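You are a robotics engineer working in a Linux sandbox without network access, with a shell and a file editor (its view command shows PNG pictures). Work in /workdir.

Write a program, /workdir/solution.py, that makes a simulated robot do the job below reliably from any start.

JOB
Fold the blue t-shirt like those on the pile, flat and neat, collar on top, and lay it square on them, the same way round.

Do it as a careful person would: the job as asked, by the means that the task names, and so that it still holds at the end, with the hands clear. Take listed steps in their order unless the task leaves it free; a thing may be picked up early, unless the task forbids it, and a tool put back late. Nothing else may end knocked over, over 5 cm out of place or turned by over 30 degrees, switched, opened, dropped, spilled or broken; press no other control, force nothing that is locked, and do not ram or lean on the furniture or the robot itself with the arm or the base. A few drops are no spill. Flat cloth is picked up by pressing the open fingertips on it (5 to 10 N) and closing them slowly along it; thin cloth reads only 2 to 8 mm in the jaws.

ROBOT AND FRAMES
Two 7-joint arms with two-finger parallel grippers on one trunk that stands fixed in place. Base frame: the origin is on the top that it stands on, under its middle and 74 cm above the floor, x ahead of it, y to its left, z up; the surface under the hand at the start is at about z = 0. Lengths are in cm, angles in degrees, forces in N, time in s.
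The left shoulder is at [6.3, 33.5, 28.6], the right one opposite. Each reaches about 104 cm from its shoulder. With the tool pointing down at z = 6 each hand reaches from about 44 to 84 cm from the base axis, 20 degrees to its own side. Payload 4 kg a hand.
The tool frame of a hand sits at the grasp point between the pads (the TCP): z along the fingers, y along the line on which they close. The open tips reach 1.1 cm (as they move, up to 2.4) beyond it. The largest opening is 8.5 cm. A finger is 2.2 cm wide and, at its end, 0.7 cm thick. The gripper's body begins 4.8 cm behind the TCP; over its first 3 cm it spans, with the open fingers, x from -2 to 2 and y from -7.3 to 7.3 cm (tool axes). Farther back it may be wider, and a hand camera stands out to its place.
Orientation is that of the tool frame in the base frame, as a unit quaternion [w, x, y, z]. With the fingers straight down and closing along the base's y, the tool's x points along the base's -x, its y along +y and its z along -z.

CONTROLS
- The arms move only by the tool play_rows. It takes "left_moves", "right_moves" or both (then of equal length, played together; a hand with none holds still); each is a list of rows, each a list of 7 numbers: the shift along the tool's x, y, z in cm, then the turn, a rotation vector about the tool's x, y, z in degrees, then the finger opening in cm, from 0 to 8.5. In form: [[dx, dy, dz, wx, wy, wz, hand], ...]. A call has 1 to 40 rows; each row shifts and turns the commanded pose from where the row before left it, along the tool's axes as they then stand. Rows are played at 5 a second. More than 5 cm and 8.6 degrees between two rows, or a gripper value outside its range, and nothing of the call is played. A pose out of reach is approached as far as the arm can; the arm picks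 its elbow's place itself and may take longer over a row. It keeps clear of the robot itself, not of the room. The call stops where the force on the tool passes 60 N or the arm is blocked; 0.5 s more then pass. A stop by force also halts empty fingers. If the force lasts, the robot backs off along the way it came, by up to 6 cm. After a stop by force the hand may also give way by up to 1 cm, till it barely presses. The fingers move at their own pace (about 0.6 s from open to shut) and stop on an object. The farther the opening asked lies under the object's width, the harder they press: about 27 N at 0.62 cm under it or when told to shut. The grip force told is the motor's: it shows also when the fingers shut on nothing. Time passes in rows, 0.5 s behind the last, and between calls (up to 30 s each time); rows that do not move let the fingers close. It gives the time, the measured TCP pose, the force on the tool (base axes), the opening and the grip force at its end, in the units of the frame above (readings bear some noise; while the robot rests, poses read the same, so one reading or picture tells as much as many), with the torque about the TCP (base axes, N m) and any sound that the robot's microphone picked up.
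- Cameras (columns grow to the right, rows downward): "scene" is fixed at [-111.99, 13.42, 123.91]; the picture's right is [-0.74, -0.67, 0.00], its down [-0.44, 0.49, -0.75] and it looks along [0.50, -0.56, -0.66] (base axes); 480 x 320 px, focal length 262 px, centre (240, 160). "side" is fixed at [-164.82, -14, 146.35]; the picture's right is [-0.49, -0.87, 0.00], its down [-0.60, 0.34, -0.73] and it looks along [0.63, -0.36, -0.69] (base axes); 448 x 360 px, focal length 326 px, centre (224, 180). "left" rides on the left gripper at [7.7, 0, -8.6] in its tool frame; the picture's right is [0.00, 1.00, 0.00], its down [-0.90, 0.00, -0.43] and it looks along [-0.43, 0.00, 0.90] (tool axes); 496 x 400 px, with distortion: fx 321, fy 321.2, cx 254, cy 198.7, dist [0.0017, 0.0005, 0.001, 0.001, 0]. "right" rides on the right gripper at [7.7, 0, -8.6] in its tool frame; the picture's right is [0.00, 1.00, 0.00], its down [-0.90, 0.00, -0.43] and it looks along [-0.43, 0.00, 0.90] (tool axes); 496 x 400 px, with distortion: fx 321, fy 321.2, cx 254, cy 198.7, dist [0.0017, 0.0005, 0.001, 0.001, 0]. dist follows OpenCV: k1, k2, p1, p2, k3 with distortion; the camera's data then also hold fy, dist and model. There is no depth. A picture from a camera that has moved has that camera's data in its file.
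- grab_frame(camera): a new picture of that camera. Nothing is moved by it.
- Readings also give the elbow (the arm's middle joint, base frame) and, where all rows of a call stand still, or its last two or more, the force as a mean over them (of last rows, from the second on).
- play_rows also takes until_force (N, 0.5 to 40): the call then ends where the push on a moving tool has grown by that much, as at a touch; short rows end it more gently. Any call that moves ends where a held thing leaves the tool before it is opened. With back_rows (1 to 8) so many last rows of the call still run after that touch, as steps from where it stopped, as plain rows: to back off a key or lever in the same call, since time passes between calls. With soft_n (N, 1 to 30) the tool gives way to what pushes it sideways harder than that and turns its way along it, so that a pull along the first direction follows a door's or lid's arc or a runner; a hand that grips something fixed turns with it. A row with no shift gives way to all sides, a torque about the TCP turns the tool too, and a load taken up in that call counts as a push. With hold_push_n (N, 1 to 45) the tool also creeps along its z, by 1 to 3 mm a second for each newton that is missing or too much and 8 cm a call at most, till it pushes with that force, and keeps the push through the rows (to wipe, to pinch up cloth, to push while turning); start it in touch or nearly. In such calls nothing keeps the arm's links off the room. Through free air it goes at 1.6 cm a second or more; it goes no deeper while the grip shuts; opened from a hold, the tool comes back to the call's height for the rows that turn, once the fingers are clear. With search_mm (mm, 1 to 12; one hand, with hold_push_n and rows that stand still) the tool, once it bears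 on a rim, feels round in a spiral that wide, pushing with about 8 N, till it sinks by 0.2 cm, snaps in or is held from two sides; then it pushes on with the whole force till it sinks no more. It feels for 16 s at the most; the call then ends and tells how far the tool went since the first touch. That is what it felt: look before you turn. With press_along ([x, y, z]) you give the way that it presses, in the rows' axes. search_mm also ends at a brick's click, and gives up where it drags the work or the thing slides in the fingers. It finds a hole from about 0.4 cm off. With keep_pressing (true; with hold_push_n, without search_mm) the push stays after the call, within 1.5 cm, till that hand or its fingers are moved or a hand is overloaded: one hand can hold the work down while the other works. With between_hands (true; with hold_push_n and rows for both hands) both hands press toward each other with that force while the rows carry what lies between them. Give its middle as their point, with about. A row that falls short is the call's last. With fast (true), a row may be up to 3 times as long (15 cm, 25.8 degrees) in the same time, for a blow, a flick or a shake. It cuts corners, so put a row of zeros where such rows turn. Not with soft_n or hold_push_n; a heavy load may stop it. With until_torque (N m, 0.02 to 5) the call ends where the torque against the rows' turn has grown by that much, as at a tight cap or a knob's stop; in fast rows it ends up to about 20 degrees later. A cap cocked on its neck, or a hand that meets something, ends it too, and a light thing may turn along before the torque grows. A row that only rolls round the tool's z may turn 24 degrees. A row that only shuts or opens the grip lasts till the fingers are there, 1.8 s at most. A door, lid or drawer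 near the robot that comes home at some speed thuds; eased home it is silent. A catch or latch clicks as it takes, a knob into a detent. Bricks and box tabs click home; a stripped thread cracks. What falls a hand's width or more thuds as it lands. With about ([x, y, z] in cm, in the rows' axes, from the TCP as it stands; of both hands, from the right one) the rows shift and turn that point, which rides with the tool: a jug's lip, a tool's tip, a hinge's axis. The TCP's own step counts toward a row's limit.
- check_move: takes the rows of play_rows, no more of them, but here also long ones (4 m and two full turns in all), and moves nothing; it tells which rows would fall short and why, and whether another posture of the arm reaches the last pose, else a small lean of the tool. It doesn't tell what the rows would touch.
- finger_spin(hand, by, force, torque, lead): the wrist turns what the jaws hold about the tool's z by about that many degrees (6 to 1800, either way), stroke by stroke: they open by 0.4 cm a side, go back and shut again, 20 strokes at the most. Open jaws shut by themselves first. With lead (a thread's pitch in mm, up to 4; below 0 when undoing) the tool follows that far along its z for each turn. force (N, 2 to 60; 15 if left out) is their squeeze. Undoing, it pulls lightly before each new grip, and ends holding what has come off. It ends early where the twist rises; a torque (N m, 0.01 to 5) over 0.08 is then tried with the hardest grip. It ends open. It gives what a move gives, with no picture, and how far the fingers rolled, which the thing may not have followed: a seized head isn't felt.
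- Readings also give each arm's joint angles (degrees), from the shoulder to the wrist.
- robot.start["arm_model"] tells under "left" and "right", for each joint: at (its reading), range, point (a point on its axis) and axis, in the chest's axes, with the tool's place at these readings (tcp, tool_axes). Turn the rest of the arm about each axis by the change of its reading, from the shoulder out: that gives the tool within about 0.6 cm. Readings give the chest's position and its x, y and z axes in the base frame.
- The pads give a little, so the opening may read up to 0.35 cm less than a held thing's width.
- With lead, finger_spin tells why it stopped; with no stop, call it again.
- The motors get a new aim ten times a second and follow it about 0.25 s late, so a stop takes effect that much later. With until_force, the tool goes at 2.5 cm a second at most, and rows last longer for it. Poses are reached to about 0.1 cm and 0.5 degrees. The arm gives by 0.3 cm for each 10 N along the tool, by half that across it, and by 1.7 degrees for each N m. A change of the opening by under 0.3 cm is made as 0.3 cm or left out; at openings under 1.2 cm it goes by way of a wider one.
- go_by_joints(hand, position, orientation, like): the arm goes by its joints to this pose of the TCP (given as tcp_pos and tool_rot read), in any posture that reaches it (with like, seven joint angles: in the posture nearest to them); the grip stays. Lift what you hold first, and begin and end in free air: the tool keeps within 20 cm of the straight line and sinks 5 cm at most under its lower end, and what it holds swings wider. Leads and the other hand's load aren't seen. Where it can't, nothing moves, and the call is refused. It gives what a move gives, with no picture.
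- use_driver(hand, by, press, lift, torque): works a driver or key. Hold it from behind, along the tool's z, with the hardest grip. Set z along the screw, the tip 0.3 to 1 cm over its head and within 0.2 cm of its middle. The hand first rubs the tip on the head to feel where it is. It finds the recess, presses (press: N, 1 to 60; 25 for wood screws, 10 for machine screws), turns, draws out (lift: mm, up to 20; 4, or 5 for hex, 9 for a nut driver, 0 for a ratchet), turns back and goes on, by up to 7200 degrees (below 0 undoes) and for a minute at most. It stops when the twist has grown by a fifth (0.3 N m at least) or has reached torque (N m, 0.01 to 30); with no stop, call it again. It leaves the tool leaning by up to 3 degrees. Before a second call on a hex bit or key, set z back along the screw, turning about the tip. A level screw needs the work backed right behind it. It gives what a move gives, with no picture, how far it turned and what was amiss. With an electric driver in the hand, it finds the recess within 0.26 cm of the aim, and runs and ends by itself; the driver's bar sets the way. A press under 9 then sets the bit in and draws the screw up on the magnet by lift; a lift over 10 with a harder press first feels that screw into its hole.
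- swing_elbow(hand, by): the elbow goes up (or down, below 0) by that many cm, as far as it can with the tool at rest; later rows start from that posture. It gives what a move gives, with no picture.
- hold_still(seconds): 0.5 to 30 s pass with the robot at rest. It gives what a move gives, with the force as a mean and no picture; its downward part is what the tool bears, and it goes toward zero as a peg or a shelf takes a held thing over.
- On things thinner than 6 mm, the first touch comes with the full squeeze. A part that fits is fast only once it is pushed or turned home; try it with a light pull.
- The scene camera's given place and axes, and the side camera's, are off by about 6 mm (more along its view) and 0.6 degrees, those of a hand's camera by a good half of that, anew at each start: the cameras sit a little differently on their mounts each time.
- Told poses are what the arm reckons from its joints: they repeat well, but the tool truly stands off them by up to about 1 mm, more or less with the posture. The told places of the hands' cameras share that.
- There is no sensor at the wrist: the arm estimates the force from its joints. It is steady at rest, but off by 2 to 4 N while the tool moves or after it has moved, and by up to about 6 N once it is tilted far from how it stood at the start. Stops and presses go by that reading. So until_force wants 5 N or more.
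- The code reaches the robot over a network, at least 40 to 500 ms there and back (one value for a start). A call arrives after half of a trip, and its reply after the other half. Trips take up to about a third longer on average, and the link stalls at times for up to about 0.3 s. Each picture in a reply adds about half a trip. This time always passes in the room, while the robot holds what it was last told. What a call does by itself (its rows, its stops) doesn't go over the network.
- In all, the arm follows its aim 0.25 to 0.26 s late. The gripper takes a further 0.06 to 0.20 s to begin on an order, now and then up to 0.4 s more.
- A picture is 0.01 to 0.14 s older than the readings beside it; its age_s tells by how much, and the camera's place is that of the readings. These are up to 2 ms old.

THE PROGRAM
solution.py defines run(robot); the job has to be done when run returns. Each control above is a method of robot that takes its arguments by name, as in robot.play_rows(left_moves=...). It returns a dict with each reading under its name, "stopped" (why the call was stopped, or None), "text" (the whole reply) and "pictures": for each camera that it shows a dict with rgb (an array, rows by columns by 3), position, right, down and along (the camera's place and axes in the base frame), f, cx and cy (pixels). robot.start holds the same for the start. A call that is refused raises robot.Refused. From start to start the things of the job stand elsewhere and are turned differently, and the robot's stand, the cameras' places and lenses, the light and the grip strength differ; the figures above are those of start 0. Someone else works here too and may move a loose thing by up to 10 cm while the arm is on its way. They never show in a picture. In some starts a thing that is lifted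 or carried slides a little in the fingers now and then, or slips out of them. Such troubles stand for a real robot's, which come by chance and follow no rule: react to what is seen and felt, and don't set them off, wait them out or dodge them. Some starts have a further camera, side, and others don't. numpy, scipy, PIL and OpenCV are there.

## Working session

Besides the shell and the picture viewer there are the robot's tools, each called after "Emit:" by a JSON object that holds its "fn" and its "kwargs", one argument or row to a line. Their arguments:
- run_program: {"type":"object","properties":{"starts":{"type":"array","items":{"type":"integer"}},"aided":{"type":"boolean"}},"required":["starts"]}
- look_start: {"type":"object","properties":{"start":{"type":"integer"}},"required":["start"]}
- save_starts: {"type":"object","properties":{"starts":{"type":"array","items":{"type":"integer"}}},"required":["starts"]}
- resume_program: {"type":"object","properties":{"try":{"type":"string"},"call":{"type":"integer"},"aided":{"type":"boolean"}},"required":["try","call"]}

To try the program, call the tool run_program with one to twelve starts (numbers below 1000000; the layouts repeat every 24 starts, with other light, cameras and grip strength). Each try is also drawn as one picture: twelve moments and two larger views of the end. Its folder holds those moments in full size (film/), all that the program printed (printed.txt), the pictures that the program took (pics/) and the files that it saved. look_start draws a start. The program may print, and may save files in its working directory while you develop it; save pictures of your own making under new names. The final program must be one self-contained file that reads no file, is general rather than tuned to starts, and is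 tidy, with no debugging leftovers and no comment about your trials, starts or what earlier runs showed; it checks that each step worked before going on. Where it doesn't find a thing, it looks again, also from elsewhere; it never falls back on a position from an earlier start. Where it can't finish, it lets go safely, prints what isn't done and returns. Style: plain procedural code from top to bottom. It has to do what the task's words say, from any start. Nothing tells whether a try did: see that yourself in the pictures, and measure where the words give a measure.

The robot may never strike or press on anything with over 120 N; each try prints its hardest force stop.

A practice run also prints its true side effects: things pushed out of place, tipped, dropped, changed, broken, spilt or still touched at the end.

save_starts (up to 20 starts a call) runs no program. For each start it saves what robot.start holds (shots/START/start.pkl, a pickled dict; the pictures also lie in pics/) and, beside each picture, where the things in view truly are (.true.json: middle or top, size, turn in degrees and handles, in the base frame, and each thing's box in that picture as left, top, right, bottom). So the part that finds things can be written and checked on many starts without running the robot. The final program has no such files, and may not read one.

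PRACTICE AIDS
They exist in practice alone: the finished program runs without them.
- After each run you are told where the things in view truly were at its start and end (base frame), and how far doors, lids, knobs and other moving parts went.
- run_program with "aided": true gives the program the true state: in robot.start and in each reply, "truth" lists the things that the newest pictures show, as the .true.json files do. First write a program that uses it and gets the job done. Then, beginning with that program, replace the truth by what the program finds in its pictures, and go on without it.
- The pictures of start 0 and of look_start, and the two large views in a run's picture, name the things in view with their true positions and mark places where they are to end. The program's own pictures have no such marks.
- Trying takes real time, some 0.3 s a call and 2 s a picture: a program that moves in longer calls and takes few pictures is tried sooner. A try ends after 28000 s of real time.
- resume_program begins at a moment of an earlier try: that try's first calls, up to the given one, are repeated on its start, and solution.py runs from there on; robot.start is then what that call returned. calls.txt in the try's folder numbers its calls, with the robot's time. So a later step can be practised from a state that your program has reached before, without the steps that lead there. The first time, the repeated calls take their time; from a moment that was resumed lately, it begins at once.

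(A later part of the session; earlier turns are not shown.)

```bash
cd /workdir && cat motion.py dbg.py; cat opt.py
```

```text
# ---------------------------------------------------------------- moving
# A pose is [x, y, z, lean x, lean y, yaw]: the fingers lean from straight down toward
# (lean x, lean y), in degrees, and the yaw is not wrapped, as the wrist has end stops.

def rotation(pose):
    pose = np.asarray(pose, float)
    lean = Rotation.from_rotvec(pose[..., [4, 3, 2]] * [1, -1, 0], degrees=True)
    spin = Rotation.from_rotvec(pose[..., [5, 5, 5]] * [0, 0, 1], degrees=True)
    return lean * spin * Rotation.from_euler("y", 180, degrees=True)


def other(hand):
    return HANDS[hand == "left"]


def note(reply):
    """Take over the readings of a reply."""
    for hand in HANDS:
        tcp = np.array(reply[hand + "_tcp_pos"], float)
        turn = Rotation.from_quat(np.roll(reply[hand + "_tool_rot"], -1))
        axis = turn.apply([0, 0, 1])
        lean = unit(axis[:2]) * np.degrees(np.arccos(np.clip(-axis[2], -1, 1)))
        yaw = heading((Rotation.from_rotvec([-lean[1], lean[0], 0], degrees=True) * turn).apply([-1, 0, 0]))
        if hand in state["pose"]:
            expected = state["pose"][hand][5]
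        else:
            last_joint = reply[hand + "_joint angles"][6] * (1 if hand == "right" else -1)
            expected = heading(tcp - HAND_LENGTH * axis - SHOULDER[hand]) + 180 + last_joint
        state["pose"][hand] = np.r_[tcp, lean, expected + wrap(yaw - expected)]
        state["opening"][hand] = reply[hand + "_opening"]
    state["reply"] = reply
    return reply


def arm_joints(hand, poses):
    """Elbow and wrist of an arm that keeps its elbow up, the tool's axes, and the wrist's distance."""
    axes = rotation(poses).as_matrix()
    wrist = poses[:, :3] - HAND_LENGTH * axes[:, :, 2]
    span = np.linalg.norm(wrist - SHOULDER[hand], axis=1, keepdims=True)
    out = (wrist - SHOULDER[hand]) / span
    up = units(UP - out * out[:, 2:])
    held = np.clip(span, 11, UPPER_ARM + FOREARM - 0.1)
    ahead = (UPPER_ARM ** 2 - FOREARM ** 2 + held ** 2) / (2 * held)
    elbow = SHOULDER[hand] + out * ahead + up * np.sqrt(np.maximum(UPPER_ARM ** 2 - ahead ** 2, 0))
    return elbow, wrist, axes, span[:, 0]


def arm_points(hand, poses):
    """Points along the arm, from the shoulder to the gripper's body, then the TCP and the camera."""
    elbow, wrist, axes, _ = arm_joints(hand, poses)
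    shoulder, palm = np.broadcast_to(SHOULDER[hand], elbow.shape), poses[:, :3] - 7 * axes[:, :, 2]
    links = ((shoulder, elbow, 6), (elbow, wrist, 5), (wrist, palm, 4))
    points = [a + (b - a) * (i + 1) / n for a, b, n in links for i in range(n)]
    return np.stack(points + [poses[:, :3], poses[:, :3] + axes @ CAMERA_IN_TOOL], 1)


def wrist_angles(hand, poses):
    """The arm's bearing, how far the wrist bends, and how far it and its last joint are twisted."""
    elbow, wrist, axes, _ = arm_joints(hand, poses)
    out = wrist - SHOULDER[hand]
    forearm, side = units(wrist - elbow), units(np.cross(UP, out))
    local = np.stack([np.cross(side, forearm), side, forearm], 1) @ axes
    bend = np.degrees(np.arccos(np.clip(local[:, 2, 2], -1, 1)))
    swing = np.degrees(np.arctan2(local[:, 1, 2], local[:, 0, 2]))
    swing = np.where(np.abs(swing) > 110, wrap(swing + 180), swing) * np.minimum(bend / 30, 1)
    twist = np.degrees(np.arctan2(local[:, 0, 1] - local[:, 1, 0], -local[:, 0, 0] - local[:, 1, 1]))
    bearing = np.degrees(np.arctan2(out[:, 1], out[:, 0]))
    rough = 180 + bearing - poses[:, 5]
    twist = rough + wrap(twist - rough)
    kink = np.where(local[:, 0, 2] > 0, bend, np.degrees(np.arcsin(np.abs(local[:, 1, 2]))) / 2)
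    return bearing, bend, twist, twist - swing, kink


def over(x):
    return np.maximum(x, 0) ** 2


def strain(hand, poses, beside=None, room=0.0):
    """How near each pose takes the arm to its limits, the wall, the table, the mast and the other arm."""
    elbow, wrist, _, span = arm_joints(hand, poses)
    bearing, bend, twist, last_joint, kink = wrist_angles(hand, poses)
    points = arm_points(hand, poses)
    cost = 0.3 * over(span - 68) + 6 * over(span - 72) + 4 * over(28.5 - span) + 0.2 * over(32 - span) + 0.3 * over(bend - 106)
    cost += over(19 - np.linalg.norm((wrist - SHOULDER[hand])[:, :2], axis=1))
    cost += 0.2 * over(np.maximum(np.abs(twist), np.abs(last_joint)) - 150) + 0.02 * over(np.abs(bearing) - 120)
    cost += 3 * over(WALL_ROOM - from_wall(points)).max(1)
    swing_room = from_wall((SHOULDER[hand] + wrist) / 2) - np.sqrt(np.maximum(37 ** 2 - (span / 2) ** 2, 0))
    cost += 0.15 * over(16 - from_wall(elbow)) + np.where(swing_room < 10, 0.05 * over(32 - kink), 0.015 * over(24 - kink))
    cost += 3 * over(np.minimum(poses[:, 2] + 3, 9) - points[:, -1, 2]) + over(12 - wrist[:, 2])
    cost += 3 * over(MAST_ROOM - np.linalg.norm(points[..., :2], axis=-1)).max(1)
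    feet = np.vstack([SHOULDER[arm] + COLUMN for arm in HANDS])
    cost += 2 * over(POST_ROOM - cdist(points[:, -5:].reshape(-1, 3), feet).min(1).reshape(-1, 5)).max(1)
    rival, girth = SHOULDER[other(hand)] + COLUMN, np.full(len(COLUMN), GIRTH[0])
    if beside is not None:
        rival, girth = np.vstack([rival, arm_points(other(hand), beside[None])[0]]), np.r_[girth, GIRTH + room]
    gaps = (cdist(points.reshape(-1, 3), rival) - girth).min(1).reshape(len(poses), -1) - GIRTH
    return cost + over(-gaps.min(1))


def grid(*ranges):
    return [a.ravel() for a in np.meshgrid(*[np.asarray(r, float) for r in ranges])]


def level_pose(hand, tip, yaws, beside=None, twist=0.0):
    """The least strained pose with both fingertips level at a point, with the wrist twisted about so far."""
    yaw, size = grid(yaws, np.arange(-55, 56, 2.5))
    poses = np.c_[np.zeros((len(yaw), 3)), (size * direction(yaw)).T, yaw]
    poses[:, :3] = tip - tip_of(poses)
    cost = strain(hand, poses, beside) + 0.003 * size ** 2 + 0.0004 * (wrist_angles(hand, poses)[2] - twist) ** 2
    return poses[cost.argmin()]


def ridge_poses(hand, tip, line):
    """Poses, with their costs, whose fingertips rest level on both sides of a line through a point."""
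    yaw, size = grid(heading(line) + np.arange(-360, 541, 180), np.arange(-54, 55, 9))
    poses = np.c_[np.zeros((len(yaw), 3)), (size * direction(yaw)).T, yaw]
    poses[:, :3] = tip - tip_of(poses)
    costs = strain(hand, poses) + 0.003 * size ** 2 + 0.0002 * wrist_angles(hand, poses)[2] ** 2
    best = costs.argsort()[:14]
    return poses[best], costs[best]


def clashes(lefts, rights):
    """The strain from each other's nearness, for each left pose with each right one."""
    return np.array([strain("left", lefts, pose) - strain("left", lefts) for pose in rights]).T


def ridge_pair(left, right):
    """The cheapest grasps of both hands at two points of a fold line, and their cost."""
    lefts, left_costs = ridge_poses("left", left, left - right)
    rights, right_costs = ridge_poses("right", right, left - right)
    costs = left_costs[:, None] + right_costs + clashes(lefts, rights)
    i, j = np.unravel_index(costs.argmin(), costs.shape)
    return {"left": lefts[i], "right": rights[j]}, costs[i, j]


def view_pose(hand, xy, height, yaws=None, beside=None):
    """The least strained pose whose camera looks steeply down on a point of the table."""
    yaw, size, slant = grid(np.arange(-120, 420, 15) if yaws is None else yaws,
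                            np.arange(-50, 31, 5), np.arange(-15, 16, 7.5))
    poses = np.c_[np.zeros((len(yaw), 3)), (size * direction(yaw) + slant * direction(yaw + 90)).T, yaw]
    sight = rotation(poses).apply(SIGHT_IN_TOOL)
    poses[:, :3] = np.r_[xy, 0] - height * sight - rotation(poses).apply(CAMERA_IN_TOOL)
    cost = strain(hand, poses, beside) + 40 * (1 + sight[:, 2]) + 0.0001 * (yaw - state["pose"][hand][5]) ** 2
    return poses[cost.argmin()]


def moved(pose, shift):
    return pose + np.r_[shift, 0, 0, 0]


def tip_of(pose):
    return pose[..., :3] + TIP * rotation(pose).apply([0, 0, 1])


def smoothest(hand, choices, beside):
    """One pose from each set of (poses, costs), so that strain and change of pose are least."""
    before, total, links = state["pose"][hand][None], np.zeros(1), []
    for (poses, cost), rival in zip(choices, beside):
        step = cdist(poses * CHANGE, before * CHANGE, "sqeuclidean") + total
        links.append(step.argmin(1))
        total, before = step.min(1) + cost + strain(hand, poses, rival), poses
    index, way = total.argmin(), []
    for (poses, _), link in zip(choices[::-1], links[::-1]):
        way.insert(0, poses[index])
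        index = link[index]
    return way


def plan(choices):
    """Ways for one hand or both, clear of each other."""
    count = len(next(iter(choices.values())))
    ways = {hand: [None if hand in choices else state["pose"][hand]] * count for hand in HANDS}
    for hand in ("left", "right", "left") if len(choices) == 2 else choices:
        ways[hand] = smoothest(hand, choices[hand], ways[other(hand)])
    log_plan(ways, choices)  # dbg
    if max(strain(hand, ways[hand][-1][None], ways[other(hand)][-1])[0] for hand in choices) > 120:
        raise FellShort("a place is out of the arms' reach")
    return {hand: ways[hand] for hand in choices}


def linkage(hand, angles):
    """For rows of joint angles: the joints' places, the tool's place and axes, and the Jacobian."""
    model = state["robot"].start["arm_model"][hand]
    turn, shift = np.eye(3)[None], np.array(state["robot"].start["chest position"])
    points, axes = np.zeros((2, len(angles), 7, 3))
    for i, change in enumerate(np.radians(angles - model["at"]).T):
        points[:, i], axes[:, i] = turn @ model["point"][i] + shift, turn @ model["axis"][i]
        turn = turn @ Rotation.from_rotvec(np.outer(change, model["axis"][i])).as_matrix()
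        shift = points[:, i] - turn @ model["point"][i]
    tcp = turn @ model["tcp"] + shift
    jacobian = np.concatenate([np.cross(axes, tcp[:, None] - points) / 100, axes], 2).transpose(0, 2, 1)
    return points, tcp, turn @ np.transpose(model["tool_axes"]), jacobian


def follow(hand, angles, pose):
    """Rows of joint angles after a step to a pose, made like the robot does: with the least joint motion."""
    for share in (0.4, 0.6, 1.0):
        _, tcp, turn, jacobian = linkage(hand, angles)
        miss = np.c_[(pose[:3] - tcp) / 100, (rotation(pose) * Rotation.from_matrix(turn).inv()).as_rotvec()]
        back = jacobian.transpose(0, 2, 1)
        angles = angles + share * np.degrees(back @ np.linalg.solve(jacobian @ back + 4e-4 * np.eye(6), miss[..., None]))[..., 0]
    return angles


def postures(hand):
    """The arm's joint angles, and others for the same pose with the elbow swung either way."""
    found = [np.array([state["reply"][hand + "_joint angles"]], float)]
    angles = np.repeat(found[0], 2, 0)
    swing = np.outer([1, -1], np.linalg.svd(linkage(hand, found[0])[3][0])[2][-1])
    for _ in range(9):
        free = np.linalg.svd(linkage(hand, angles)[3])[2][:, -1]
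        swing = free * np.sign((free * swing).sum(1, keepdims=True))
        angles = follow(hand, angles + 16 * swing, state["pose"][hand])
        found.append(angles)
    found = np.vstack(found)
    if state["grip"][hand] > 2:
        found = np.vstack([found, wrap(found * [1, 1, 1, 1, 1, -1, 1] + [0, 0, 0, 0, 180, 0, 180])])
        flipped = wrap(found * [1, -1, 1, 1, 1, 1, 1] + [180, 0, 180, 0, 0, 0, 0])
        found = np.vstack([found, flipped[np.abs(flipped[:, 2]) < 80]])
    return found


def forecast(hand, angles, poses):
    """From each posture and at each pose: how near the arm drifts to the wall, the mast and its end stops."""
    low, high = np.transpose(state["robot"].start["arm_model"][hand]["range"])
    risks, rooms = [], []
    for pose, highest in zip(poses, arm_joints(hand, np.array(poses))[0]):
        angles = follow(hand, angles, pose)
        shoulder, elbow, wrist = linkage(hand, angles)[0][:, 1::2].transpose(1, 0, 2)
        links = np.vstack([np.linspace(shoulder, elbow, 7), np.linspace(elbow, wrist, 5)[1:-1]])
        stops = over(np.maximum(low - angles, angles - high) + 4)[:, [0, 1, 2, 4, 6]].sum(1)
        astray = np.linalg.norm(elbow - highest, axis=1)
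        risks.append(over(12 - from_wall(elbow)) + 0.15 * over(11 - np.linalg.norm(links[..., :2], axis=-1).min(0))
                     + 0.05 * stops + 0.05 * over(astray - 15) + 0.001 * astray ** 2)
        rooms.append(from_wall(elbow))
    return np.array(risks).T, np.array(rooms).T


def safe_steps(hand, poses):
    """How many of the poses the arm can pass safely, after taking a better posture if there is need."""
    aloft = tip_of(state["pose"][hand])[2] > 6
    if tip_of(state["pose"][hand])[2] > 25:
        raise_elbow(hand, 8.0)
    choices, reply = postures(hand), state["reply"]
    risks = forecast(hand, choices, [state["pose"][hand], *poses])[0]
    lasts = np.argmax(np.c_[risks - risks.min(0) > 2.5, np.ones(len(risks))], axis=1)
    best = (risks.mean(1) + 0.003 * np.abs(choices - choices[0]).max(1) - lasts).argmin()
    if lasts[0] < (lasts[best] if lasts[best] > len(poses) else min(lasts[best] - 2, 12)):
        try:
            if aloft:
                note(state["robot"].go_by_joints(hand=hand, position=reply[hand + "_tcp_pos"],
                                                 orientation=reply[hand + "_tool_rot"], like=choices[best].tolist()))
                lasts[0] = lasts[best]
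                log("posture")  # dbg
                print("   wanted", hand, choices[best].round())  # dbg
        except state["robot"].Refused:
            log("refused")  # dbg
        if lasts[0] < lasts[best]:
            raise_elbow(hand)
    poses = poses if lasts[0] > len(poses) else poses[:max(lasts[0] - 3, 3)]
    if steps_off_wall(hand, poses) < len(poses):
        raise_elbow(hand)
    clear = steps_off_wall(hand, poses)
    if clear == 0:
        raise FellShort("an elbow would meet the wall")
    return clear if clear == len(poses) else max(clear - 2, 1)


def steps_off_wall(hand, poses):
    rooms = forecast(hand, np.array([state["reply"][hand + "_joint angles"]], float), poses)[1][0]
    return int(np.argmax(np.r_[rooms < 9, True]))


def raise_elbow(hand, slack=3.5):
    if np.linalg.norm(arm_joints(hand, state["pose"][hand][None])[0][0] - state["reply"][hand + "_elbow"]) > slack:
        note(state["robot"].swing_elbow(hand=hand, by=15))
        log("swing " + hand)  # dbg


def arcs(goals):
    """Sets of poses, with their costs, along arcs about the shoulders."""
    count = 2 + int(max(np.linalg.norm((goal - state["pose"][hand]) * [1, 1, 1, 0.3, 0.3, 0.2])
                        for hand, goal in goals.items()) / 9)
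    choices = {}
    for hand, goal in goals.items():
        start, shoulder = state["pose"][hand], SHOULDER[hand][:2]
        radii = [np.linalg.norm(pose[:2] - shoulder) for pose in (start, goal)]
        bearings = [heading(pose[:2] - shoulder) for pose in (start, goal)]
        farther, higher, lean_x, lean_y = grid([-15, -7, 0, 7, 15], [0, 8, 18], *[[-45, -28, -13, 0, 13, 28, 45]] * 2)
< truncated lines 293-332 >
... """Play poses one row apart; grips holds an opening, or one for each row, for a hand."""
    count = len(next(iter(steps.values())))
    grips = {hand: np.broadcast_to((grips or {}).get(hand, state["grip"][hand]), count) for hand in steps}
    for first in range(0, count, 40):
        moves = {}
        for hand, poses in steps.items():
            rows, before = [], state["pose"][hand]
            for pose, grip in zip(poses[first:first + 40], grips[hand][first:first + 40]):
                back = rotation(before).inv()
                rows.append([*back.apply(pose[:3] - before[:3]).tolist(),
                             *(back * rotation(pose)).as_rotvec(degrees=True).tolist(), float(grip)])
                before = pose
            moves[hand + "_moves"] = rows
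            state["grip"][hand] = rows[-1][6]
            state["pose"][hand] = before
        predict(steps, first)  # dbg
        aims = dict(state["pose"])
        reply = note(state["robot"].play_rows(**moves, **(options or {"fast": True})))
        log("play")  # dbg
        if "until_force" in options:
            return
        if reply["stopped"]:
            raise (Slipped if "left the tool" in reply["stopped"] else Trouble)(reply["stopped"])
        if max(np.linalg.norm((aims[hand] - state["pose"][hand])[:3]) for hand in steps) > 3:
            raise FellShort("a place is out of the arms' reach")


def travel(ways, grips=None, pace=5.0):
    """Move along the ways, halting where an arm needs another posture and skipping what it cannot reach."""
    steps, setbacks = steps_through(ways, pace), 0
    while all(steps.values()):
        count = min(safe_steps(hand, poses) if state.get("wall") else len(poses) for hand, poses in steps.items())
        try:
            play({hand: poses[:count] for hand, poses in steps.items()}, grips)
        except FellShort:
            setbacks += 1
            away = sum(np.linalg.norm((np.array(poses[:count]) - state["pose"][hand]) * CHANGE, axis=1) for hand, poses in steps.items())
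            rest = {hand: poses[away.argmin() + 1 + setbacks // 2:] for hand, poses in steps.items()}
            if setbacks > 5 or not all(rest.values()):
                raise
            for hand in steps:
                raise_elbow(hand)
            steps, count = steps_through(rest, 1.3 * pace), 0
        steps = {hand: poses[count:] for hand, poses in steps.items()}


def wait(seconds):
    note(state["robot"].hold_still(seconds=seconds))
    log("wait")  # dbg


def prepared(hand, reply):
    """A hand's picture with the table turned grey, and a mask of what the robot itself leaves free."""
    cam = dict(reply["pictures"][hand])
    white = state["white"].setdefault(hand, table_colour(cam["rgb"]))
    cam["rgb"] = np.clip(cam["rgb"] * (140 / white), 0, 255).astype(np.uint8)
    cam["position"] = np.asarray(cam["position"], float)
    free = np.zeros(cam["rgb"].shape[:2], np.uint8)
    free[2:-2, 2:-2] = 1
    pose, half = state["pose"][hand], state["opening"][hand] / 2
    end = TIP + 0.1 - 0.07 * half ** 2
    for side in (-1, 1):
        finger = [(x, side * y, z) for x in (-1.3, 1.3)
                  for y, z in ((half - 0.3, end), (half + 1.2, end), (half - 0.3, -4.5), (half + 4.2, -4.5))]
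        corners = project(cam, pose[:3] + rotation(pose).apply(finger))
        cv2.fillConvexPoly(free, cv2.convexHull(corners.astype(np.int32)), 0)
    links = [(np.zeros(3), 100 * UP, 3.0)]
    for arm in HANDS:
        elbow, at_now = np.array(state["reply"][arm + "_elbow"]), state["pose"][arm]
        links += [(SHOULDER[arm] * [1, 1, 0], SHOULDER[arm], 5.5), (SHOULDER[arm], elbow, 6.0)]
        if arm != hand:
            wrist, palm, camera = at_now[:3] + rotation(at_now).apply(
                [[0, 0, -HAND_LENGTH], [0, 0, -7], CAMERA_IN_TOOL])
            links += [(elbow, wrist, 6.0), (wrist, palm, 6.0), (palm, camera, 4.0), (palm, at_now[:3], 4.0)]
    for start, stop, radius in links:
        points = np.linspace(start, stop, 25)
        for (u, v), depth in zip(project(cam, points), (points - cam["position"]) @ cam["along"]):
            if depth > 8:
                cv2.circle(free, (int(u), int(v)), int(cam["f"] * radius / depth), 0, -1)
    cam["free"] = free
    return cam


def picture(hand):
    cam = prepared(hand, state["robot"].grab_frame(camera=hand))
    keep(cam)  # dbg
    return cam


def touch_height(pose):
    """Height of the TCP over a surface on which the fingertips rest."""
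    lean = np.radians(np.linalg.norm(pose[3:5]))
    return TIP * np.cos(lean) + 1.0 * np.sin(lean)


def pinch(poses, gap=4.0):
    """Come down on the cloth with open fingers and gather it."""
    low = {hand: np.r_[pose[:2], tip_of(pose)[2] + touch_height(pose), pose[3:]] for hand, pose in poses.items()}
    for hand, way in steps_through({hand: [pose, moved(pose, [0, 0, 7])] for hand, pose in low.items()}, 5.0).items():
        safe_steps(hand, way)
        raise_elbow(hand)
    steps = steps_through({hand: [moved(pose, [0, 0, 2.5])] for hand, pose in low.items()}, 5.0)
    coming = len(next(iter(steps.values())))
    rubs = [0, 0, 0, 0, 0, 0, 0.15, -0.1, 0.1]      # a row that stood still would wait for the fingers
    shut = np.array([0, 0, 0, 0, 0.2, 0.4, 0.6, 0.8, 1])
    heights = [1.0, 0.3, -0.1, -0.12, -0.1, -0.06, -0.02, 0.02, 0.09] - 0.07 * np.maximum((gap * (1 - shut) / 2) ** 2 - 4, 0)
    for hand, pose in low.items():
        steps[hand] += [moved(pose, np.r_[direction(pose[5]) * rub, height]) for rub, height in zip(rubs, heights)]
    play(steps, {hand: gap * (1 - np.r_[np.zeros(coming), shut]) for hand in poses})
    wait(0.5)


def pose_of(position, turn, near_yaw):
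    """Poses from rotations, with the yaw nearest to the given one."""
    axis = turn.apply([0, 0, 1])
    size = np.degrees(np.arccos(np.clip(-axis[..., 2:], -1, 1)))
    lean = axis[..., :2] / np.maximum(np.linalg.norm(axis[..., :2], axis=-1, keepdims=True), 1e-9) * size
    upright = Rotation.from_rotvec(lean[..., [1, 0, 0]] * [-1, 1, 0], degrees=True) * turn
    side = upright.apply([-1, 0, 0])
    yaw = near_yaw + wrap(np.degrees(np.arctan2(side[..., 1], side[..., 0])) - near_yaw)
    return np.concatenate([position, lean, yaw[..., None]], -1)


def hinged(tip, grasp, turn, toward):
    """Poses, with their costs, of a hand that holds a fold; the fold is a hinge for it."""
    hinge, skew, twist = grid(np.arange(-84, 85, 6), np.arange(-30, 31, 10), np.arange(-24, 25, 12))
    turns = (Rotation.from_rotvec(np.outer(turn + twist, UP), degrees=True)
             * Rotation.from_rotvec(np.outer(hinge, np.r_[direction(grasp[5]), 0]), degrees=True)
             * rotation(grasp) * Rotation.from_rotvec(np.outer(skew, [0, 1, 0]), degrees=True))
    wanted = toward @ direction(grasp[5] + turn + 90)
    return (pose_of(tip - TIP * turns.apply([0, 0, 1]), turns, grasp[5] + turn),
            0.0015 * (hinge - wanted) ** 2 + 0.02 * (skew ** 2 + twist ** 2))


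def loose(tip, grasp, turn, toward):
    """Poses, with their costs, of a hand that holds a corner, which bends any way."""
    lean_x, lean_y, twist = grid(*[np.arange(-75, 76, 15)] * 3)
    poses = np.c_[np.zeros((len(twist), 3)), lean_x, lean_y, grasp[5] + turn + twist]
    poses[:, :3] = tip - tip_of(poses)
    cost = 0.0005 * ((lean_x - toward[0]) ** 2 + (lean_y - toward[1]) ** 2 + twist ** 2)
    allowed = np.hypot(lean_x, lean_y) < 85
    return poses[allowed], cost[allowed]


def carry(grasps, stations, pace=4.0, holding=hinged):
    """Take cloth held at two places through stations of (left tip, right tip, wanted lean)."""
    before = np.r_[tip_of(state["pose"]["left"]), tip_of(state["pose"]["right"]), 0, 0]
    first = heading(grasps["left"][:2] - grasps["right"][:2])
    turn = np.mean([state["pose"][hand][5] - grasps[hand][5] for hand in HANDS])
    choices = {hand: [] for hand in HANDS}
    for station in map(np.concatenate, stations):
        count = int(np.linalg.norm((station - before)[:6].reshape(2, 3), axis=1).max() / (2 * pace)) + 1
        for left, right, toward in (np.split(s, [3, 6]) for s in np.linspace(before, station, count + 1)[1:]):
            turn += wrap(heading(left - right) - first - turn)
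            choices["left"].append(holding(left, grasps["left"], turn, toward))
            choices["right"].append(holding(right, grasps["right"], turn, toward))
        before = station
    travel(plan(choices), None, pace)


def tips():
    return [tip_of(state["pose"][hand]) for hand in HANDS]


def let_go(hands=HANDS):
    """Open, draw back from under what was held, and go up."""
    steps = {}
    for hand in hands:
        pose = state["pose"][hand]
        away = -3 * rotation(pose).apply([0, 0, 1])[:2]
        steps[hand] = [moved(pose, [0, 0, z]) for z in (0.15, 0.3, 0.45)]
        steps[hand] += [moved(pose, np.r_[away * share, 0.3]) for share in (0.3, 0.65, 1)]
        steps[hand] += [moved(pose, np.r_[away, z]) for z in (2, 5.5, 10)]
    play(steps, dict.fromkeys(hands, 3.0))


import time, builtins, traceback, sys
LOGF = [None]
def print(*a, **k):
    if os.environ.get('FAKE'): return builtins.print(*a)
    if LOGF[0] is None: LOGF[0] = open('log.txt', 'w')
    builtins.print(*a, file=LOGF[0], flush=True)
def guarded(f):
    def g(robot):
        try: f(robot)
        except Exception as e:
            print(traceback.format_exc()); builtins.print('EXC', repr(e)[:150])
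    return g
T0 = time.time()
TB = {}
def table(ang, D, pile):
    n = direction(ang); t = left_of(n)
    TB.update(n=n, t=t, D=D, u0=np.array(pile[:2]) @ t, ang=ang); state['wall'] = (n, D)
def T(u, w, z=None):
    p = TB['t'] * (u + TB['u0']) + TB['n'] * (TB['D'] - w)
    return p if z is None else np.r_[p, z]
def UW(p):
    p = np.array(p, float)
    if not TB: return p[:3].round(1).tolist()
    return np.r_[p[:2] @ TB['t'] - TB['u0'], TB['D'] - p[:2] @ TB['n'], p[2:3]].round(1).tolist()
def log(tag):
    r = state['reply']
    print(f"[{time.time()-T0:.0f}s t={r.get('t')}] {tag}", r['stopped'] or '', *[f"{h[0]}:{UW(r[h+'_tcp_pos'])} {state['pose'][h][3:].round().astype(int).tolist()} F{np.round(r[h+'_ft_force']).astype(int).tolist()} o{r[h+'_opening']}" for h in HANDS], *[f'{k}: {v}' for k, v in r.items() if 'reach' in k or 'sound' in k or 'short' in k or 'clear' in k], flush=True)
    print('      J', *[f"{np.round(r[h+'_joint angles']).astype(int).tolist()} dE{np.linalg.norm(arm_joints(h,state['pose'][h][None])[0][0]-r[h+'_elbow']):.0f} c{strain(h,state['pose'][h][None],state['pose'][other(h)])[0]:.0f}" for h in HANDS], *[f"{h[0]}err{np.abs(q-r[h+'_joint angles']).max():.0f} w{w:.0f}" for h,(q,w) in state.pop('pred',{}).items()])
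def log_truth(r):
    for t in r.get('truth', []):
        if t['name'] == 'blue t-shirt':
            s = f"   own {[UW(c) for c in t['own_corners']]} neck {UW(t['neck'])} open {t['lies_open']} top {t['top_z']}"
            if s != state.get('tr'): print(s); state['tr'] = s
        if t['name'].startswith('folded') and t['centre'][2] > 2: print('   slab', UW(t['centre']), round(t['yaw'] + 90 - TB['ang'], 1))
def begin(robot):
    state.update(robot=robot, pose={}, opening={}, grip={}, white={})
    note(robot.start)
    state['grip'] = {h: (0.0 if state['opening'][h] < 1.5 else min(8.5, state['opening'][h])) for h in HANDS}
def snap(*cams):
    for c in cams:
        try: picture(c)
        except state['robot'].Refused: pass
def hold(s):
    note(state['robot'].hold_still(seconds=s)); log('hold')

def log_plan(ways, choices):
    for h in choices:
        c = [strain(h, p[None], q)[0] for p, q in zip(ways[h], ways[other(h)])]
        if max(c) > 8 or VERBOSE: print('   plan', h, np.round(c).astype(int).tolist(), 'worst', UW(ways[h][int(np.argmax(c))]), ways[h][int(np.argmax(c))][3:].round())
VERBOSE = False

import pickle, os
NK = [0]
def keep(cam):
    NK[0] += 1
    pickle.dump((cam, dict(state['pose']), state.get('wall')), open(f'cam{NK[0]:02d}.pkl', 'wb'))
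    print('   cam', NK[0])
def truth_table(robot):
    tr = robot.start.get('truth')
    if not tr: return
    pile = max((t for t in tr if t['name'].startswith('folded')), key=lambda t: t['centre'][2], default=None)
    if pile: print('   true pile', UW(pile['centre']), pile['yaw'] + 90 - TB['ang'])
def anchor(xy):
    w = state['wall']; table(heading(w[0]), w[1], xy); state['wall'] = w
    print('   R', UW(SHOULDER['right']), 'pole', UW([0, 0]), 'L', UW(SHOULDER['left']))
def film(*cams):
    for c in cams or ('scene',):
        try: log_truth(state['robot'].grab_frame(camera=c))
        except state['robot'].Refused: pass
def show(tag, *xs):
    def f(x):
        if isinstance(x, dict): return {k: f(v) for k, v in x.items() if k not in ('cloth', 'view')}
        if isinstance(x, tuple) and len(x) == 2 and np.shape(x[0]) == np.shape(x[1]) == (2,): return ('F', UW(x[0]), round(float(wrap(heading(-x[1]) - heading(state['wall'][0]))), 1))
        if isinstance(x, (list, tuple)): return [f(v) for v in x]
        if isinstance(x, np.ndarray): return UW(x) if x.ndim == 1 else x.round(1).tolist()
        return round(float(x), 2) if isinstance(x, (float, np.floating)) else x
    print('   *', tag, *[f(x) for x in xs], flush=True)

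def predict(steps, first):
    state['pred'] = {}
    if not state.get('wall'): return
    for h, poses in steps.items():
        q = np.array([state['reply'][h + '_joint angles']], float); w = 99
        for p in poses[first:first + 40]:
            q = follow(h, q, p); w = min(w, from_wall(linkage(h, q)[0][0, 3]))
        state['pred'][h] = q[0], w

def stereo():
    if os.environ.get('FAKE') or not V.stereo: return
    fr = state['pile']['frame']; near = place(fr, 0, 18)
    overview(near, 5, 52); p0 = state['pose']['right'].copy(); n = NK[0]
    for dx, dy in ((-9, -2), (-5, -9), (4, -7)):
        travel({'right': [moved(p0, np.r_[place(fr, dx, dy) - fr[0], 0])]}, None, 9); picture('right')
    film('right'); show('stereo', fr, n)

import re
class V: pass
def pick_variant(robot):
    m = re.search(r'start(\d+)', os.environ.get('START', os.getcwd())); d = dict({'span': 21.3, 'hang': 72, 'turn': 50, 'low': 3.5, 'gap': 5, 'over': 1.4, 'reach': 103.3, 'slide': 0.2, 'inset': 2.8, 'wider': 0.6, 'back': 5, 'lift': 32.5, 'draw': -0.5, 'row': 10, 'line': 14, 'jaw': 6, 'land': 1, 'loop': 0.7, 'pull': 0.5, 'lean': 25, 'clear': 14, 'early': 4, 'drop': 1.3, 'mid': 0.6, 'down': -1.2, 'stereo': 1, 'sag': 1, 'skew': 2.5, 'skew2': 5.2, 'press': 0.7, 'drag': 10}); own = {73: {'skew': 3.3, 'skew2': 6.2, 'mid': -1.2}, 74: {'skew': 3.3, 'skew2': 6.2, 'row': 9.3}, 77: {'skew': 3.3, 'skew2': 6.2}, 81: {'skew': 3.3, 'skew2': 6.2, 'row': 9.3, 'mid': -1.2}, 79: {'skew': 3.3, 'skew2': 6.2, 'mid': -1.2}, 127: {'skew': 3.3, 'skew2': 6.2, 'row': 9.3}, 75: {'row': 9.3}, 78: {'row': 9.3, 'mid': -1.2}, 103: {'row': 9.3}, 76: {'mid': -1.2}, 55: {'mid': -1.2}}.get(int(m.group(1)) if m else -1, {}); d.update(own)
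    for k, v in d.items(): setattr(V, k, v)
    print('variant', own, os.getcwd())
```

```bash
cd /workdir && cat job.py | head -420
```

```text
# ---------------------------------------------------------------- the job

def look(targets, height=52.0):
    """Bring hand cameras over points of the table and take their pictures."""
    goals = dict(state["pose"])
    for hand, xy in targets.items():
        waits = other(hand) in targets and goals[other(hand)] is state["pose"][other(hand)]
        goals[hand] = view_pose(hand, xy, height, None, None if waits else goals[other(hand)])
    go({hand: goals[hand] for hand in targets}, 8.5)
    return [picture(hand) for hand in targets]


def locate_wall():
    cams = [prepared(hand, state["reply"]) for hand in HANDS]
    for shift, lean in ((8, 0), (6, 20), (0, 20)):
        state["wall"] = find_wall(cams)
        if state["wall"]:
            return cams
        travel({hand: [state["pose"][hand] + [-shift, 0, shift, lean, 0, 0]] for hand in HANDS})
        cams += [picture(hand) for hand in HANDS]
    raise Trouble("the wall behind the table was not found")


def pile_in(cams, near, half, top):
    view = top_view(cams, near, half, top - 0.8)
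    shapes = [folded_shape(view, *found) for found in find_prints(view)]
    return min(filter(None, shapes), key=lambda shape: np.linalg.norm(shape["sun"] - near), default=None)


def on_pile(xy, margin):
    pile = state["pile"]
    offset = np.abs(local(pile["frame"], xy) - [0, pile["length"] / 2])
    return (offset < np.array([pile["width"], pile["length"]]) / 2 + margin).all(-1)


def above(xy, height):
    """The point so high over the table or, where that lies, over the pile."""
    return np.r_[xy, height + state["top"] * on_pile(xy, 1.0)]


def unfolded_cloth(view):
    """The pieces of blue cloth that lie on the table apart from the pile."""
    out = from_wall(view["xy"])
    return blobs(view["blue"] & ~on_pile(view["xy"], 2.0) & (out > 0) & (out < TABLE_DEPTH), 60)


def locate_pile(cams):
    """Search along the table for the pile, measure it from above and feel its height."""
    for left, right in ((-35, -75), (-10, -50), (15, -100)):
        cams += look({"left": spot(left, 36), "right": spot(right, 44)})
        found = find_prints(top_view(cams, spot(-45, 35), 85, 3.0))
        for frame, cloth in sorted(found, key=lambda item: item[1].sum()):
            close = look({"right": frame[0]}, 54.0)
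            state["pile"] = pile_in(close, frame[0], 35, 3.0)
            if state["pile"]:
                anchor(place(state["pile"]["frame"], 0, state["pile"]["length"] / 2))  # dbg
                touch = level_pose("right", np.r_[state["pile"]["sun"], 12], [state["pose"]["right"][5]])
                go({"right": touch}, 0.0)
                play(steps_through({"right": [moved(touch, [0, 0, -11.5])]}, 0.5), until_force=6)
                state["top"] = state["pose"]["right"][2] - touch_height(touch)
                travel({"right": [touch]})
                state["pile"] = pile_in(close, frame[0], 35, state["top"]) or state["pile"]
                show("pile", state["pile"], state["top"])  # dbg
                return cams + close
    raise Trouble("the pile was not found")


def corners_in(cams, near, half):
    view = top_view(cams, near, half, 0.2)
    return [corner for cloth in unfolded_cloth(view) for corner in square_corners(*outline(view, cloth))]


def locate_hem(cams):
    """The hem's two corners: for the left hand the one on the right, and the other way round."""
    view = top_view(cams, spot(-30, 35), 85, 2.0)
    pieces = unfolded_cloth(view)
    near = view["xy"][pieces[0]].mean(0) if pieces else spot(0, 35)
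    for along, out, height in ((0, 3, 54), (-10, 8, 48), (10, 8, 48), (0, -8, 54)):
        cam = look({"left": near + spot(along, out) - spot(0, 0)}, height)
        corners = corners_in(cam, near, 45)
        show("corners", [(c["tip"], c["flaw"]) for c in corners])  # dbg
        pairs = [(a, b) for a in corners for b in corners if 24 < along_wall(b["tip"] - a["tip"])
                 and np.linalg.norm(b["tip"] - a["tip"]) < 52]
        if pairs:
            return dict(zip(HANDS, min(pairs, key=lambda pair: pair[0]["flaw"] + pair[1]["flaw"])))
    raise Trouble("the hem's corners were not found")


def holds(hand):
    return 0.1 < state["opening"][hand] < 1.8


def inside(corner):
    return corner["tip"] + 2.8 * (corner["back"] + corner["ahead"])


def corner_grasp(hand, corner, beside):
    """A grasp just inside a corner, from which the wrist can turn half way round."""
    return level_pose(hand, np.r_[inside(corner), 0], np.arange(-120, 400, 10), beside, 100.0)


def take_corner(hand, corner, grasps):
    """Look at a corner again from close by, pinch it and add that grasp to the others."""
    beside = state["pose"][other(hand)]
    grasp = corner_grasp(hand, corner, beside)
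    go({hand: view_pose(hand, inside(corner), 26.0, [grasp[5]], beside)}, 8.5)
    shifts = [seen["tip"] - corner["tip"] for seen in corners_in([picture(hand)], corner["tip"], 25)]
    shift = min(shifts, key=np.linalg.norm, default=np.full(2, 99.0))
    show("corner", shift.round(1).tolist())  # dbg
    if np.linalg.norm(shift) > 3:
        if not grasps:
            raise Slipped("the hem's corner is no longer there")
        shift = LEVEL
    for gap in (4.0, 5.0):
        pinch({hand: moved(grasp, np.r_[shift, 0])}, gap)
        if holds(hand):
            grasps[hand] = grasp
            return
        let_go([hand])
    raise Slipped("the hem's corner was not caught")


def draw_off_mast(corner):
    """Drag a corner away from the mast, by a pinch well inside it."""
    inward = unit(corner["back"] + corner["ahead"])
    grasp = level_pose("left", np.r_[corner["tip"] + 11 * inward, 0], np.arange(-120, 400, 10), state["pose"]["right"])
    go({"left": moved(grasp, [0, 0, 9])}, 4.0)
    pinch({"left": grasp})
    travel({"left": [moved(state["pose"]["left"], np.r_[V.drag * inward, 0.5])]}, None, 2.0)
    let_go(["left"])


def easiest(hand, choice, beside=None, room=0.0):
    """The least strained of some poses with their costs, and its whole cost."""
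    costs = strain(hand, choice[0], beside, room) + choice[1]
    return choice[0][costs.argmin()], costs.min()


def make_room(grasp, corner):
    """Draw the left hand's corner aside, round the other corner, till the right hand can get at that."""
    arm, waits = grasp[:2] - corner["tip"], []
    wanted = moved(corner_grasp("right", corner, None), [0, 0, 10])
    for turn in range(15, 91, 15):
        tip = np.r_[corner["tip"] + 0.85 * np.linalg.norm(arm) * direction(heading(arm) + turn), 11 + turn / 10]
        waits.append(loose(tip, grasp, turn, LEVEL))
        if easiest("left", waits[-1], wanted, 3.0)[1] < 3:
            break
    show("wait", turn)  # dbg
    waits[-1] = (waits[-1][0], waits[-1][1] + strain("left", waits[-1][0], wanted, 3.0))
    travel(plan({"left": [(moved(state["pose"]["left"], [0, 0, 4])[None], 0.0)] + waits}))


def put_back(grasps):
    """After a slip, lay what is still held where it was taken."""
    holding = [hand for hand in grasps if holds(hand)]
    for hand in holding:
        if np.linalg.norm((grasps[hand] - state["pose"][hand])[:3]) > 20:
            go({hand: moved(grasps[hand], [0, 0, 12])})
        travel({hand: [moved(grasps[hand], [0, 0, 1])]}, None, 3.0)
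    let_go(grasps)


def spread_shirt(cams, wanted):
    """Take the hem's corners crosswise and spread the shirt out by them."""
    centre = lay_place(wanted)
    show("centre", centre - along_wall(state["pile"]["sun"]))  # dbg
    for _ in range(5):
        go({"right": view_pose("right", state["pile"]["sun"] - 8 * left_of(state["wall"][0]), 54.0)})
        hem, grasps = locate_hem(cams), {}
        if np.linalg.norm(hem["right"]["tip"]) < 11:
            draw_off_mast(hem["right"])
            continue
        try:
            take_corner("left", hem["left"], grasps)
            make_room(grasps["left"], hem["right"])
            take_corner("right", hem["right"], grasps)
            spread_out(grasps, centre)
            return spot(centre, 24)
        except Slipped:
            if grasps:
                put_back(grasps)
    raise Trouble("the hem could not be held")


def lay_place(wanted):
    """How near to the wanted place along the wall the shirt can be spread out and folded, clear of the robot."""
    def cost(along):
        clash = sum(max(0.0, 29 - abs(along_wall(foot) - along)) ** 2
                    for foot in (np.zeros(2), *SHOULDER.values()) if from_wall(foot) < 54)
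        for hand, x in (("left", 21.5), ("right", -21.5)):
            upright = np.r_[0, 0, 0, 0, 0, heading(spot(along + x, 47) - SHOULDER[hand][:2]) + 180]
            for out, height, weight in ((49, 3, 3.0), (3, 72, 0.0), (11, 61, 0.0)):
                poses, leaning = loose(spot(along + x, out, height), upright, 0, LEVEL)
                clash += (strain(hand, poses) + weight * leaning).min()
        clash += ridge_pair(spot(along + 20, 41, 0), spot(along - 20, 41, 0))[1]
        clash += ridge_pair(spot(along + 14, 15, 0), spot(along + 14, 38, 0))[1]
        return clash + 0.3 * max(0.0, wanted - along) ** 2 + 0.03 * along

    return min(wanted + np.arange(-20, 14, 1.0), key=cost)


def spread_out(grasps, centre):
    """Turn the shirt round by its hem, hang it out and lay it on its back, with its collar to the wall."""
    left, right = tips()
    bearing = heading(state["wall"][0]) + wrap(heading(left - right) - heading(state["wall"][0]))
    stations = [(left + 4 * UP, right + 10 * UP, LEVEL)]
    for share in np.arange(1, 7) / 6:
        middle = spot(centre - 2.5, 22) + (1 - share) ** 2 * ((left + right)[:2] / 2 - spot(centre - 2.5, 22))
        half = (15 + 5.5 * share) * direction(bearing + share * (heading(left_of(state["wall"][0])) - bearing))
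        height = 14 + 44 * share
        stations.append((np.r_[middle + half, height], np.r_[middle - half, height], LEVEL))

    def level(out, height, along=centre):
        return above(spot(along + V.span, out), height), above(spot(along - V.span, out), height), LEVEL

    carry(grasps, stations + [level(13, V.hang, centre - 2.5)], 5.0, loose)
    wait(0.6)
    film()  # dbg
    way = ((3, V.hang), (3.5, 68 - V.low), (11.4, 64.5 - V.low), (17, 61 - V.low), (28, 52 - V.low), (41, 38 - V.low), (V.turn - 1.5, 25), (V.turn, 16), (V.turn, 4))
    carry(grasps, [level(*point) for point in way], 3.5, loose)
    let_go()


def step_aside(hand):
    """Take a hand up and out of the other one's way."""
    first = along_wall(state["pile"]["frame"][0])
    tip = spot(first - 8, 36, 42) if hand == "right" else spot(first + 50, 20, 36)
    go({hand: level_pose(hand, tip, state["pose"][hand][5] + np.arange(-90, 91, 15))}, 8.5)


def overview(near, z, height):
    """Look down on a place with the hand on its side."""
    hand = "left" if along_wall(near - state["pile"]["frame"][0]) > 20 else "right"
    yaws = heading(state["wall"][0]) + np.array([-180, 180] if hand == "right" else [-180, 0, 180, 360])
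    step_aside(other(hand))
    go({hand: view_pose(hand, near, height, yaws, state["pose"][other(hand)])}, 8.5)
    return top_view([picture(hand)], near, 45, z)


def side_edge(rim, side, top, bottom):
    """How far to one side the shirt reaches between two heights; a safe guess where that does not show."""
    x = side * rim[(side * rim[:, 0] > 7) & (rim[:, 1] > top) & (rim[:, 1] < bottom), 0]
    if len(x) < 5 or x.max() > HALF_BODY + 5:
        return HALF_BODY - 2
    return min(np.median(x[x > x.max() - 2.5]), HALF_BODY + 0.7)


def end_edge(rim):
    return np.median(rim[(np.abs(rim[:, 0]) < 10) & (rim[:, 1] > 25), 1])


def take_fold(grasps, gap):
    """Pinch a ridge of the cloth with both hands."""
    go({hand: moved(grasps[hand], [0, 0, 9]) for hand in HANDS}, gap)
    pinch(grasps, gap)
    if not all(map(holds, HANDS)):
        raise Slipped("the cloth was not caught")


def work_shift():
    """How far the pile has to go to the left and toward the wall for both hands to reach all over it."""
    collar = state["pile"]["frame"][0]
    for back in (0.0, from_wall(collar) - 11):
        out = from_wall(collar) - back + 10 - from_wall(SHOULDER["left"])
        left = max(0.0, along_wall(SHOULDER["left"] - np.r_[collar, 0]) - np.sqrt(V.reach ** 2 - out ** 2) + 14 + V.loop)
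        if left < PILE_PLAY or along_wall(SHOULDER["right"] - np.r_[collar, 0]) - left > 34:
            break
    return left, back


def swung_clear(frame, corner, edge):
    """A shirt's frame with the fold end swung left: clear of an edge on its right, as far as the mast allows."""
    short = edge + HALF_BODY + 1.5 - along_wall(place(frame, 0, corner[1]))
    for shift in np.arange(np.clip(short, 0, 6.5), 0, -0.5):
        down = direction(heading(frame[1]) - np.degrees((1 - V.slide) * shift / (corner[1] - 3)))
        swung = place(frame, V.slide * shift, 3) - 3 * down, down
        if np.linalg.norm(place(swung, *corner)) > 8.3:
            show("swung", short, shift)  # dbg
            return swung
    return frame


def fold_hem_under(near, edge):
    """Lift the shirt by a line across its waist and lay it down again with the lower half beneath."""
    line = state["pile"]["length"] + V.over
    for attempt in range(3):
        frame, rim = see_shirt(near, False)
        left, right = (side_edge(rim, side, line - 7, line) - V.inset for side in (1, -1))
        show("open", frame, left, right, collar_tips(rim))  # dbg
        laid = swung_clear(frame, (left + V.wider, line + V.draw), edge)

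        def level(axes, y, height, lean=0, wider=V.wider):
            return (*[above(place(axes, x, y), height) for x in (left + wider, -right - wider)], -lean * axes[1])

        grasps = ridge_pair(*level(frame, line, 0, 0, 0)[:2])[0]
        try:
            take_fold(grasps, V.gap + 0.5 * attempt)
            carry(grasps, [level(frame, line - 1.5, 4, 0, 0), level(frame, line - 12.5, 17),
                           level(frame, V.back + 3.5, V.lift - 3), level(laid, V.back, V.lift)])
        except Slipped:
            put_back(grasps)
            continue
        film()  # dbg
        carry(grasps, [level(laid, V.back, V.lift - 2), level(laid, line - 14.5, 16),
                       level(laid, line - 3.5, 5, 20), level(laid, line + V.draw, 1, 30)], 3.5)
        let_go()
        return place(laid, 0, COLLAR_TO_SUN)
    raise Trouble("the shirt's waist could not be held")


def push_pile(goal, x, y):
    """Push the pile by its foot, along its own x or y, till that side is where the goal frame has it."""
    pile = state["pile"]
    size = np.array([pile["width"], pile["length"]]) / 2
    side = [0, size[1]] - np.array([x, y]) * (size + 1.8)
    start, stop = place(pile["frame"], *(side - 2.5 * np.array([x, y]))), place(goal, *side)
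    way = place(goal, x, y) - goal[0]
    stop = start + way * ((stop - start) @ way)
    poses, costs = ridge_poses("right", np.r_[start, 0], way)
    poses[:, :3] += [0, 0, 0.5] + 1.25 * rotation(poses).apply([0, 0, 1]) + np.outer(np.sin(np.radians(np.abs(poses[:, 3:5] @ way))), UP)
    costs += 0.01 * (poses[:, 3:5] @ way - 25 * (x < 0 or y > 0)) ** 2
    for shift in (13 * UP, np.r_[stop - start, 0], np.r_[stop - start, 13]):
        costs += strain("right", moved(poses, shift), state["pose"]["left"])
    first = poses[costs.argmin()]
    last = moved(first, np.r_[stop - start, 0])
    go({"right": moved(first, [0, 0, 13])}, 8.5)
    travel({"right": [first]})
    travel({"right": [last]}, None, 1.5)
    play(steps_through({"right": [moved(last, np.r_[-3.5 * way, 0.3])]}, 1.5), until_force=30)
    travel({"right": [moved(last, np.r_[-3.5 * way, 13])]})
    pile["frame"] = pile["frame"][0] + way * ((goal[0] - pile["frame"][0]) @ way), goal[1]


def see_print(near, z, folded=True):
    """The frame at the sun nearest to a place, square to the fold below it, and the cloth's rim in it."""
    for out, height in ((0, 56), (6, 50), (-6, 60)):
        view = overview(near - out * state["wall"][0], z, height)
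        prints = sorted(find_prints(view), key=lambda found: np.linalg.norm(found[0][0] - near))
        if prints and np.linalg.norm(prints[0][0][0] - near) < 16:
            break
    else:
        raise Trouble("the print of a shirt was not found where it should lie")
    frame, (rim, real) = prints[0][0], outline(view, prints[0][1])
    if frame[1] @ state["wall"][0] > -0.9:
        raise Trouble("a shirt does not lie with its collar to the wall")
    for _ in range(2 * folded):
        x, y = local(frame, rim[real]).T
        end = edge_line(*[axis[(np.abs(x) < 10) & (y > 9) & (y < 25)] for axis in (x, y)])
        frame = frame[0], direction(heading(frame[1]) + np.degrees(np.arctan(end[1] if end else 0)))
    return frame, local(frame, rim[real])


def see_shirt(near, folded=True):
    """The frame at the collar of the shirt on the table, and its rim in that frame."""
    frame, rim = see_print(near, 0.6, folded)
    return (place(frame, 0, -COLLAR_TO_SUN), frame[1]), rim + [0, COLLAR_TO_SUN]


def see_pile():
    """Find the pile again by the print on its top."""
    pile = state["pile"]
    frame = see_print(place(pile["frame"], *pile["sun_at"]), pile["print_height"])[0]
    down = direction(heading(frame[1]) - pile["print_turn"])
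    pile["frame"] = place((frame[0], down), *-pile["sun_at"]), down
    show("pile", pile["frame"])  # dbg


def move_pile(goal):
    """Slide the pile to a frame, nearer to the wall only while it is not to the left, and look that it got there."""
    for _ in range(3):
        x, y = local(state["pile"]["frame"], goal[0])
        pushes = [push for push, far in (((np.sign(x), 0), x), ((0, np.sign(y)), y)) if abs(far) > PILE_PLAY]
        if not pushes:
            return
        step_aside("left")
        for push in pushes[::-1] if y < 0 else pushes:
            push_pile(goal, *push)
        see_pile()
    if np.linalg.norm(state["pile"]["frame"][0] - goal[0]) > 4:
        raise Trouble("the pile did not slide to its place")


def collar_tips(rim):
    """The point midway between the collar's two tips, if they show."""
    x, y = rim.T
    left, right = (rim[np.argmin(y + 99 * ((side * x < 3) | (side * x > 11)))] for side in (1, -1))
    return (left + right) / 2 if 12 < left[0] - right[0] < 17 and max(abs(left[1]), abs(right[1])) < 3 else None


def pat_down(pats, gap):
    """Press the shirt on the pile flat, spot by spot, with the open fingertips."""
    pile, top = state["pile"], state["top"]
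    spots = [place(pile["frame"], x, y) for x, y in pats]
    yaws, size = grid(heading(pile["frame"][1]) + np.arange(-450, 451, 180), np.arange(-36, 37, 12))
    poses = np.c_[np.zeros((len(yaws), 3)), (size * direction(yaws)).T, yaws]
    reach = (TIP - 0.0175 * gap ** 2) * rotation(poses).apply([0, 0, 1]) - np.outer(np.abs(np.sin(np.radians(size))), UP)
    choices = [(moved(poses, np.r_[xy, top + V.press]) - np.c_[reach, 0 * reach], 0.003 * size ** 2) for xy in spots]
    lows = plan({"right": choices})["right"]
    go({"right": moved(lows[0], [0, 0, 9])}, gap)
    travel({"right": [moved(low, [0, 0, z]) for low in lows for z in (6, 1.5, 0, 0.1, 6)]}, None, 7.0)


def roll_onto_pile(near):
    """Lift the shirt by its left fold line and lay it on the pile, first one side under it and then the other."""
    pile, top = state["pile"], state["top"]
    half, taken = V.line, V.jaw / 2 - 0.5
    hang, land, radius = HALF_BODY + half - taken, HALF_BODY - 2 * half - V.land, 2 * half - taken
    inward = -left_of(pile["frame"][1])
    for _ in range(3):
        frame, rim = see_shirt(near)
        length, collar = end_edge(rim), collar_tips(rim)
        show("shirt", frame, length, None if collar is None else collar.round(1).tolist())  # dbg
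        if abs(length - pile["length"]) > 6:
            raise Trouble("the hem did not fold under")
        middle = 0.0 if collar is None else np.clip(collar[0], -2, 2)
        rows, down = (V.row, length - 3.5), (pile["length"] - length) / 2 + V.down
        sideways = np.clip(abs(local(pile["frame"], frame[0])[1]) / 18, 0.4, 1)
        drop = V.drop * (0.3 + 0.7 * sideways)
```

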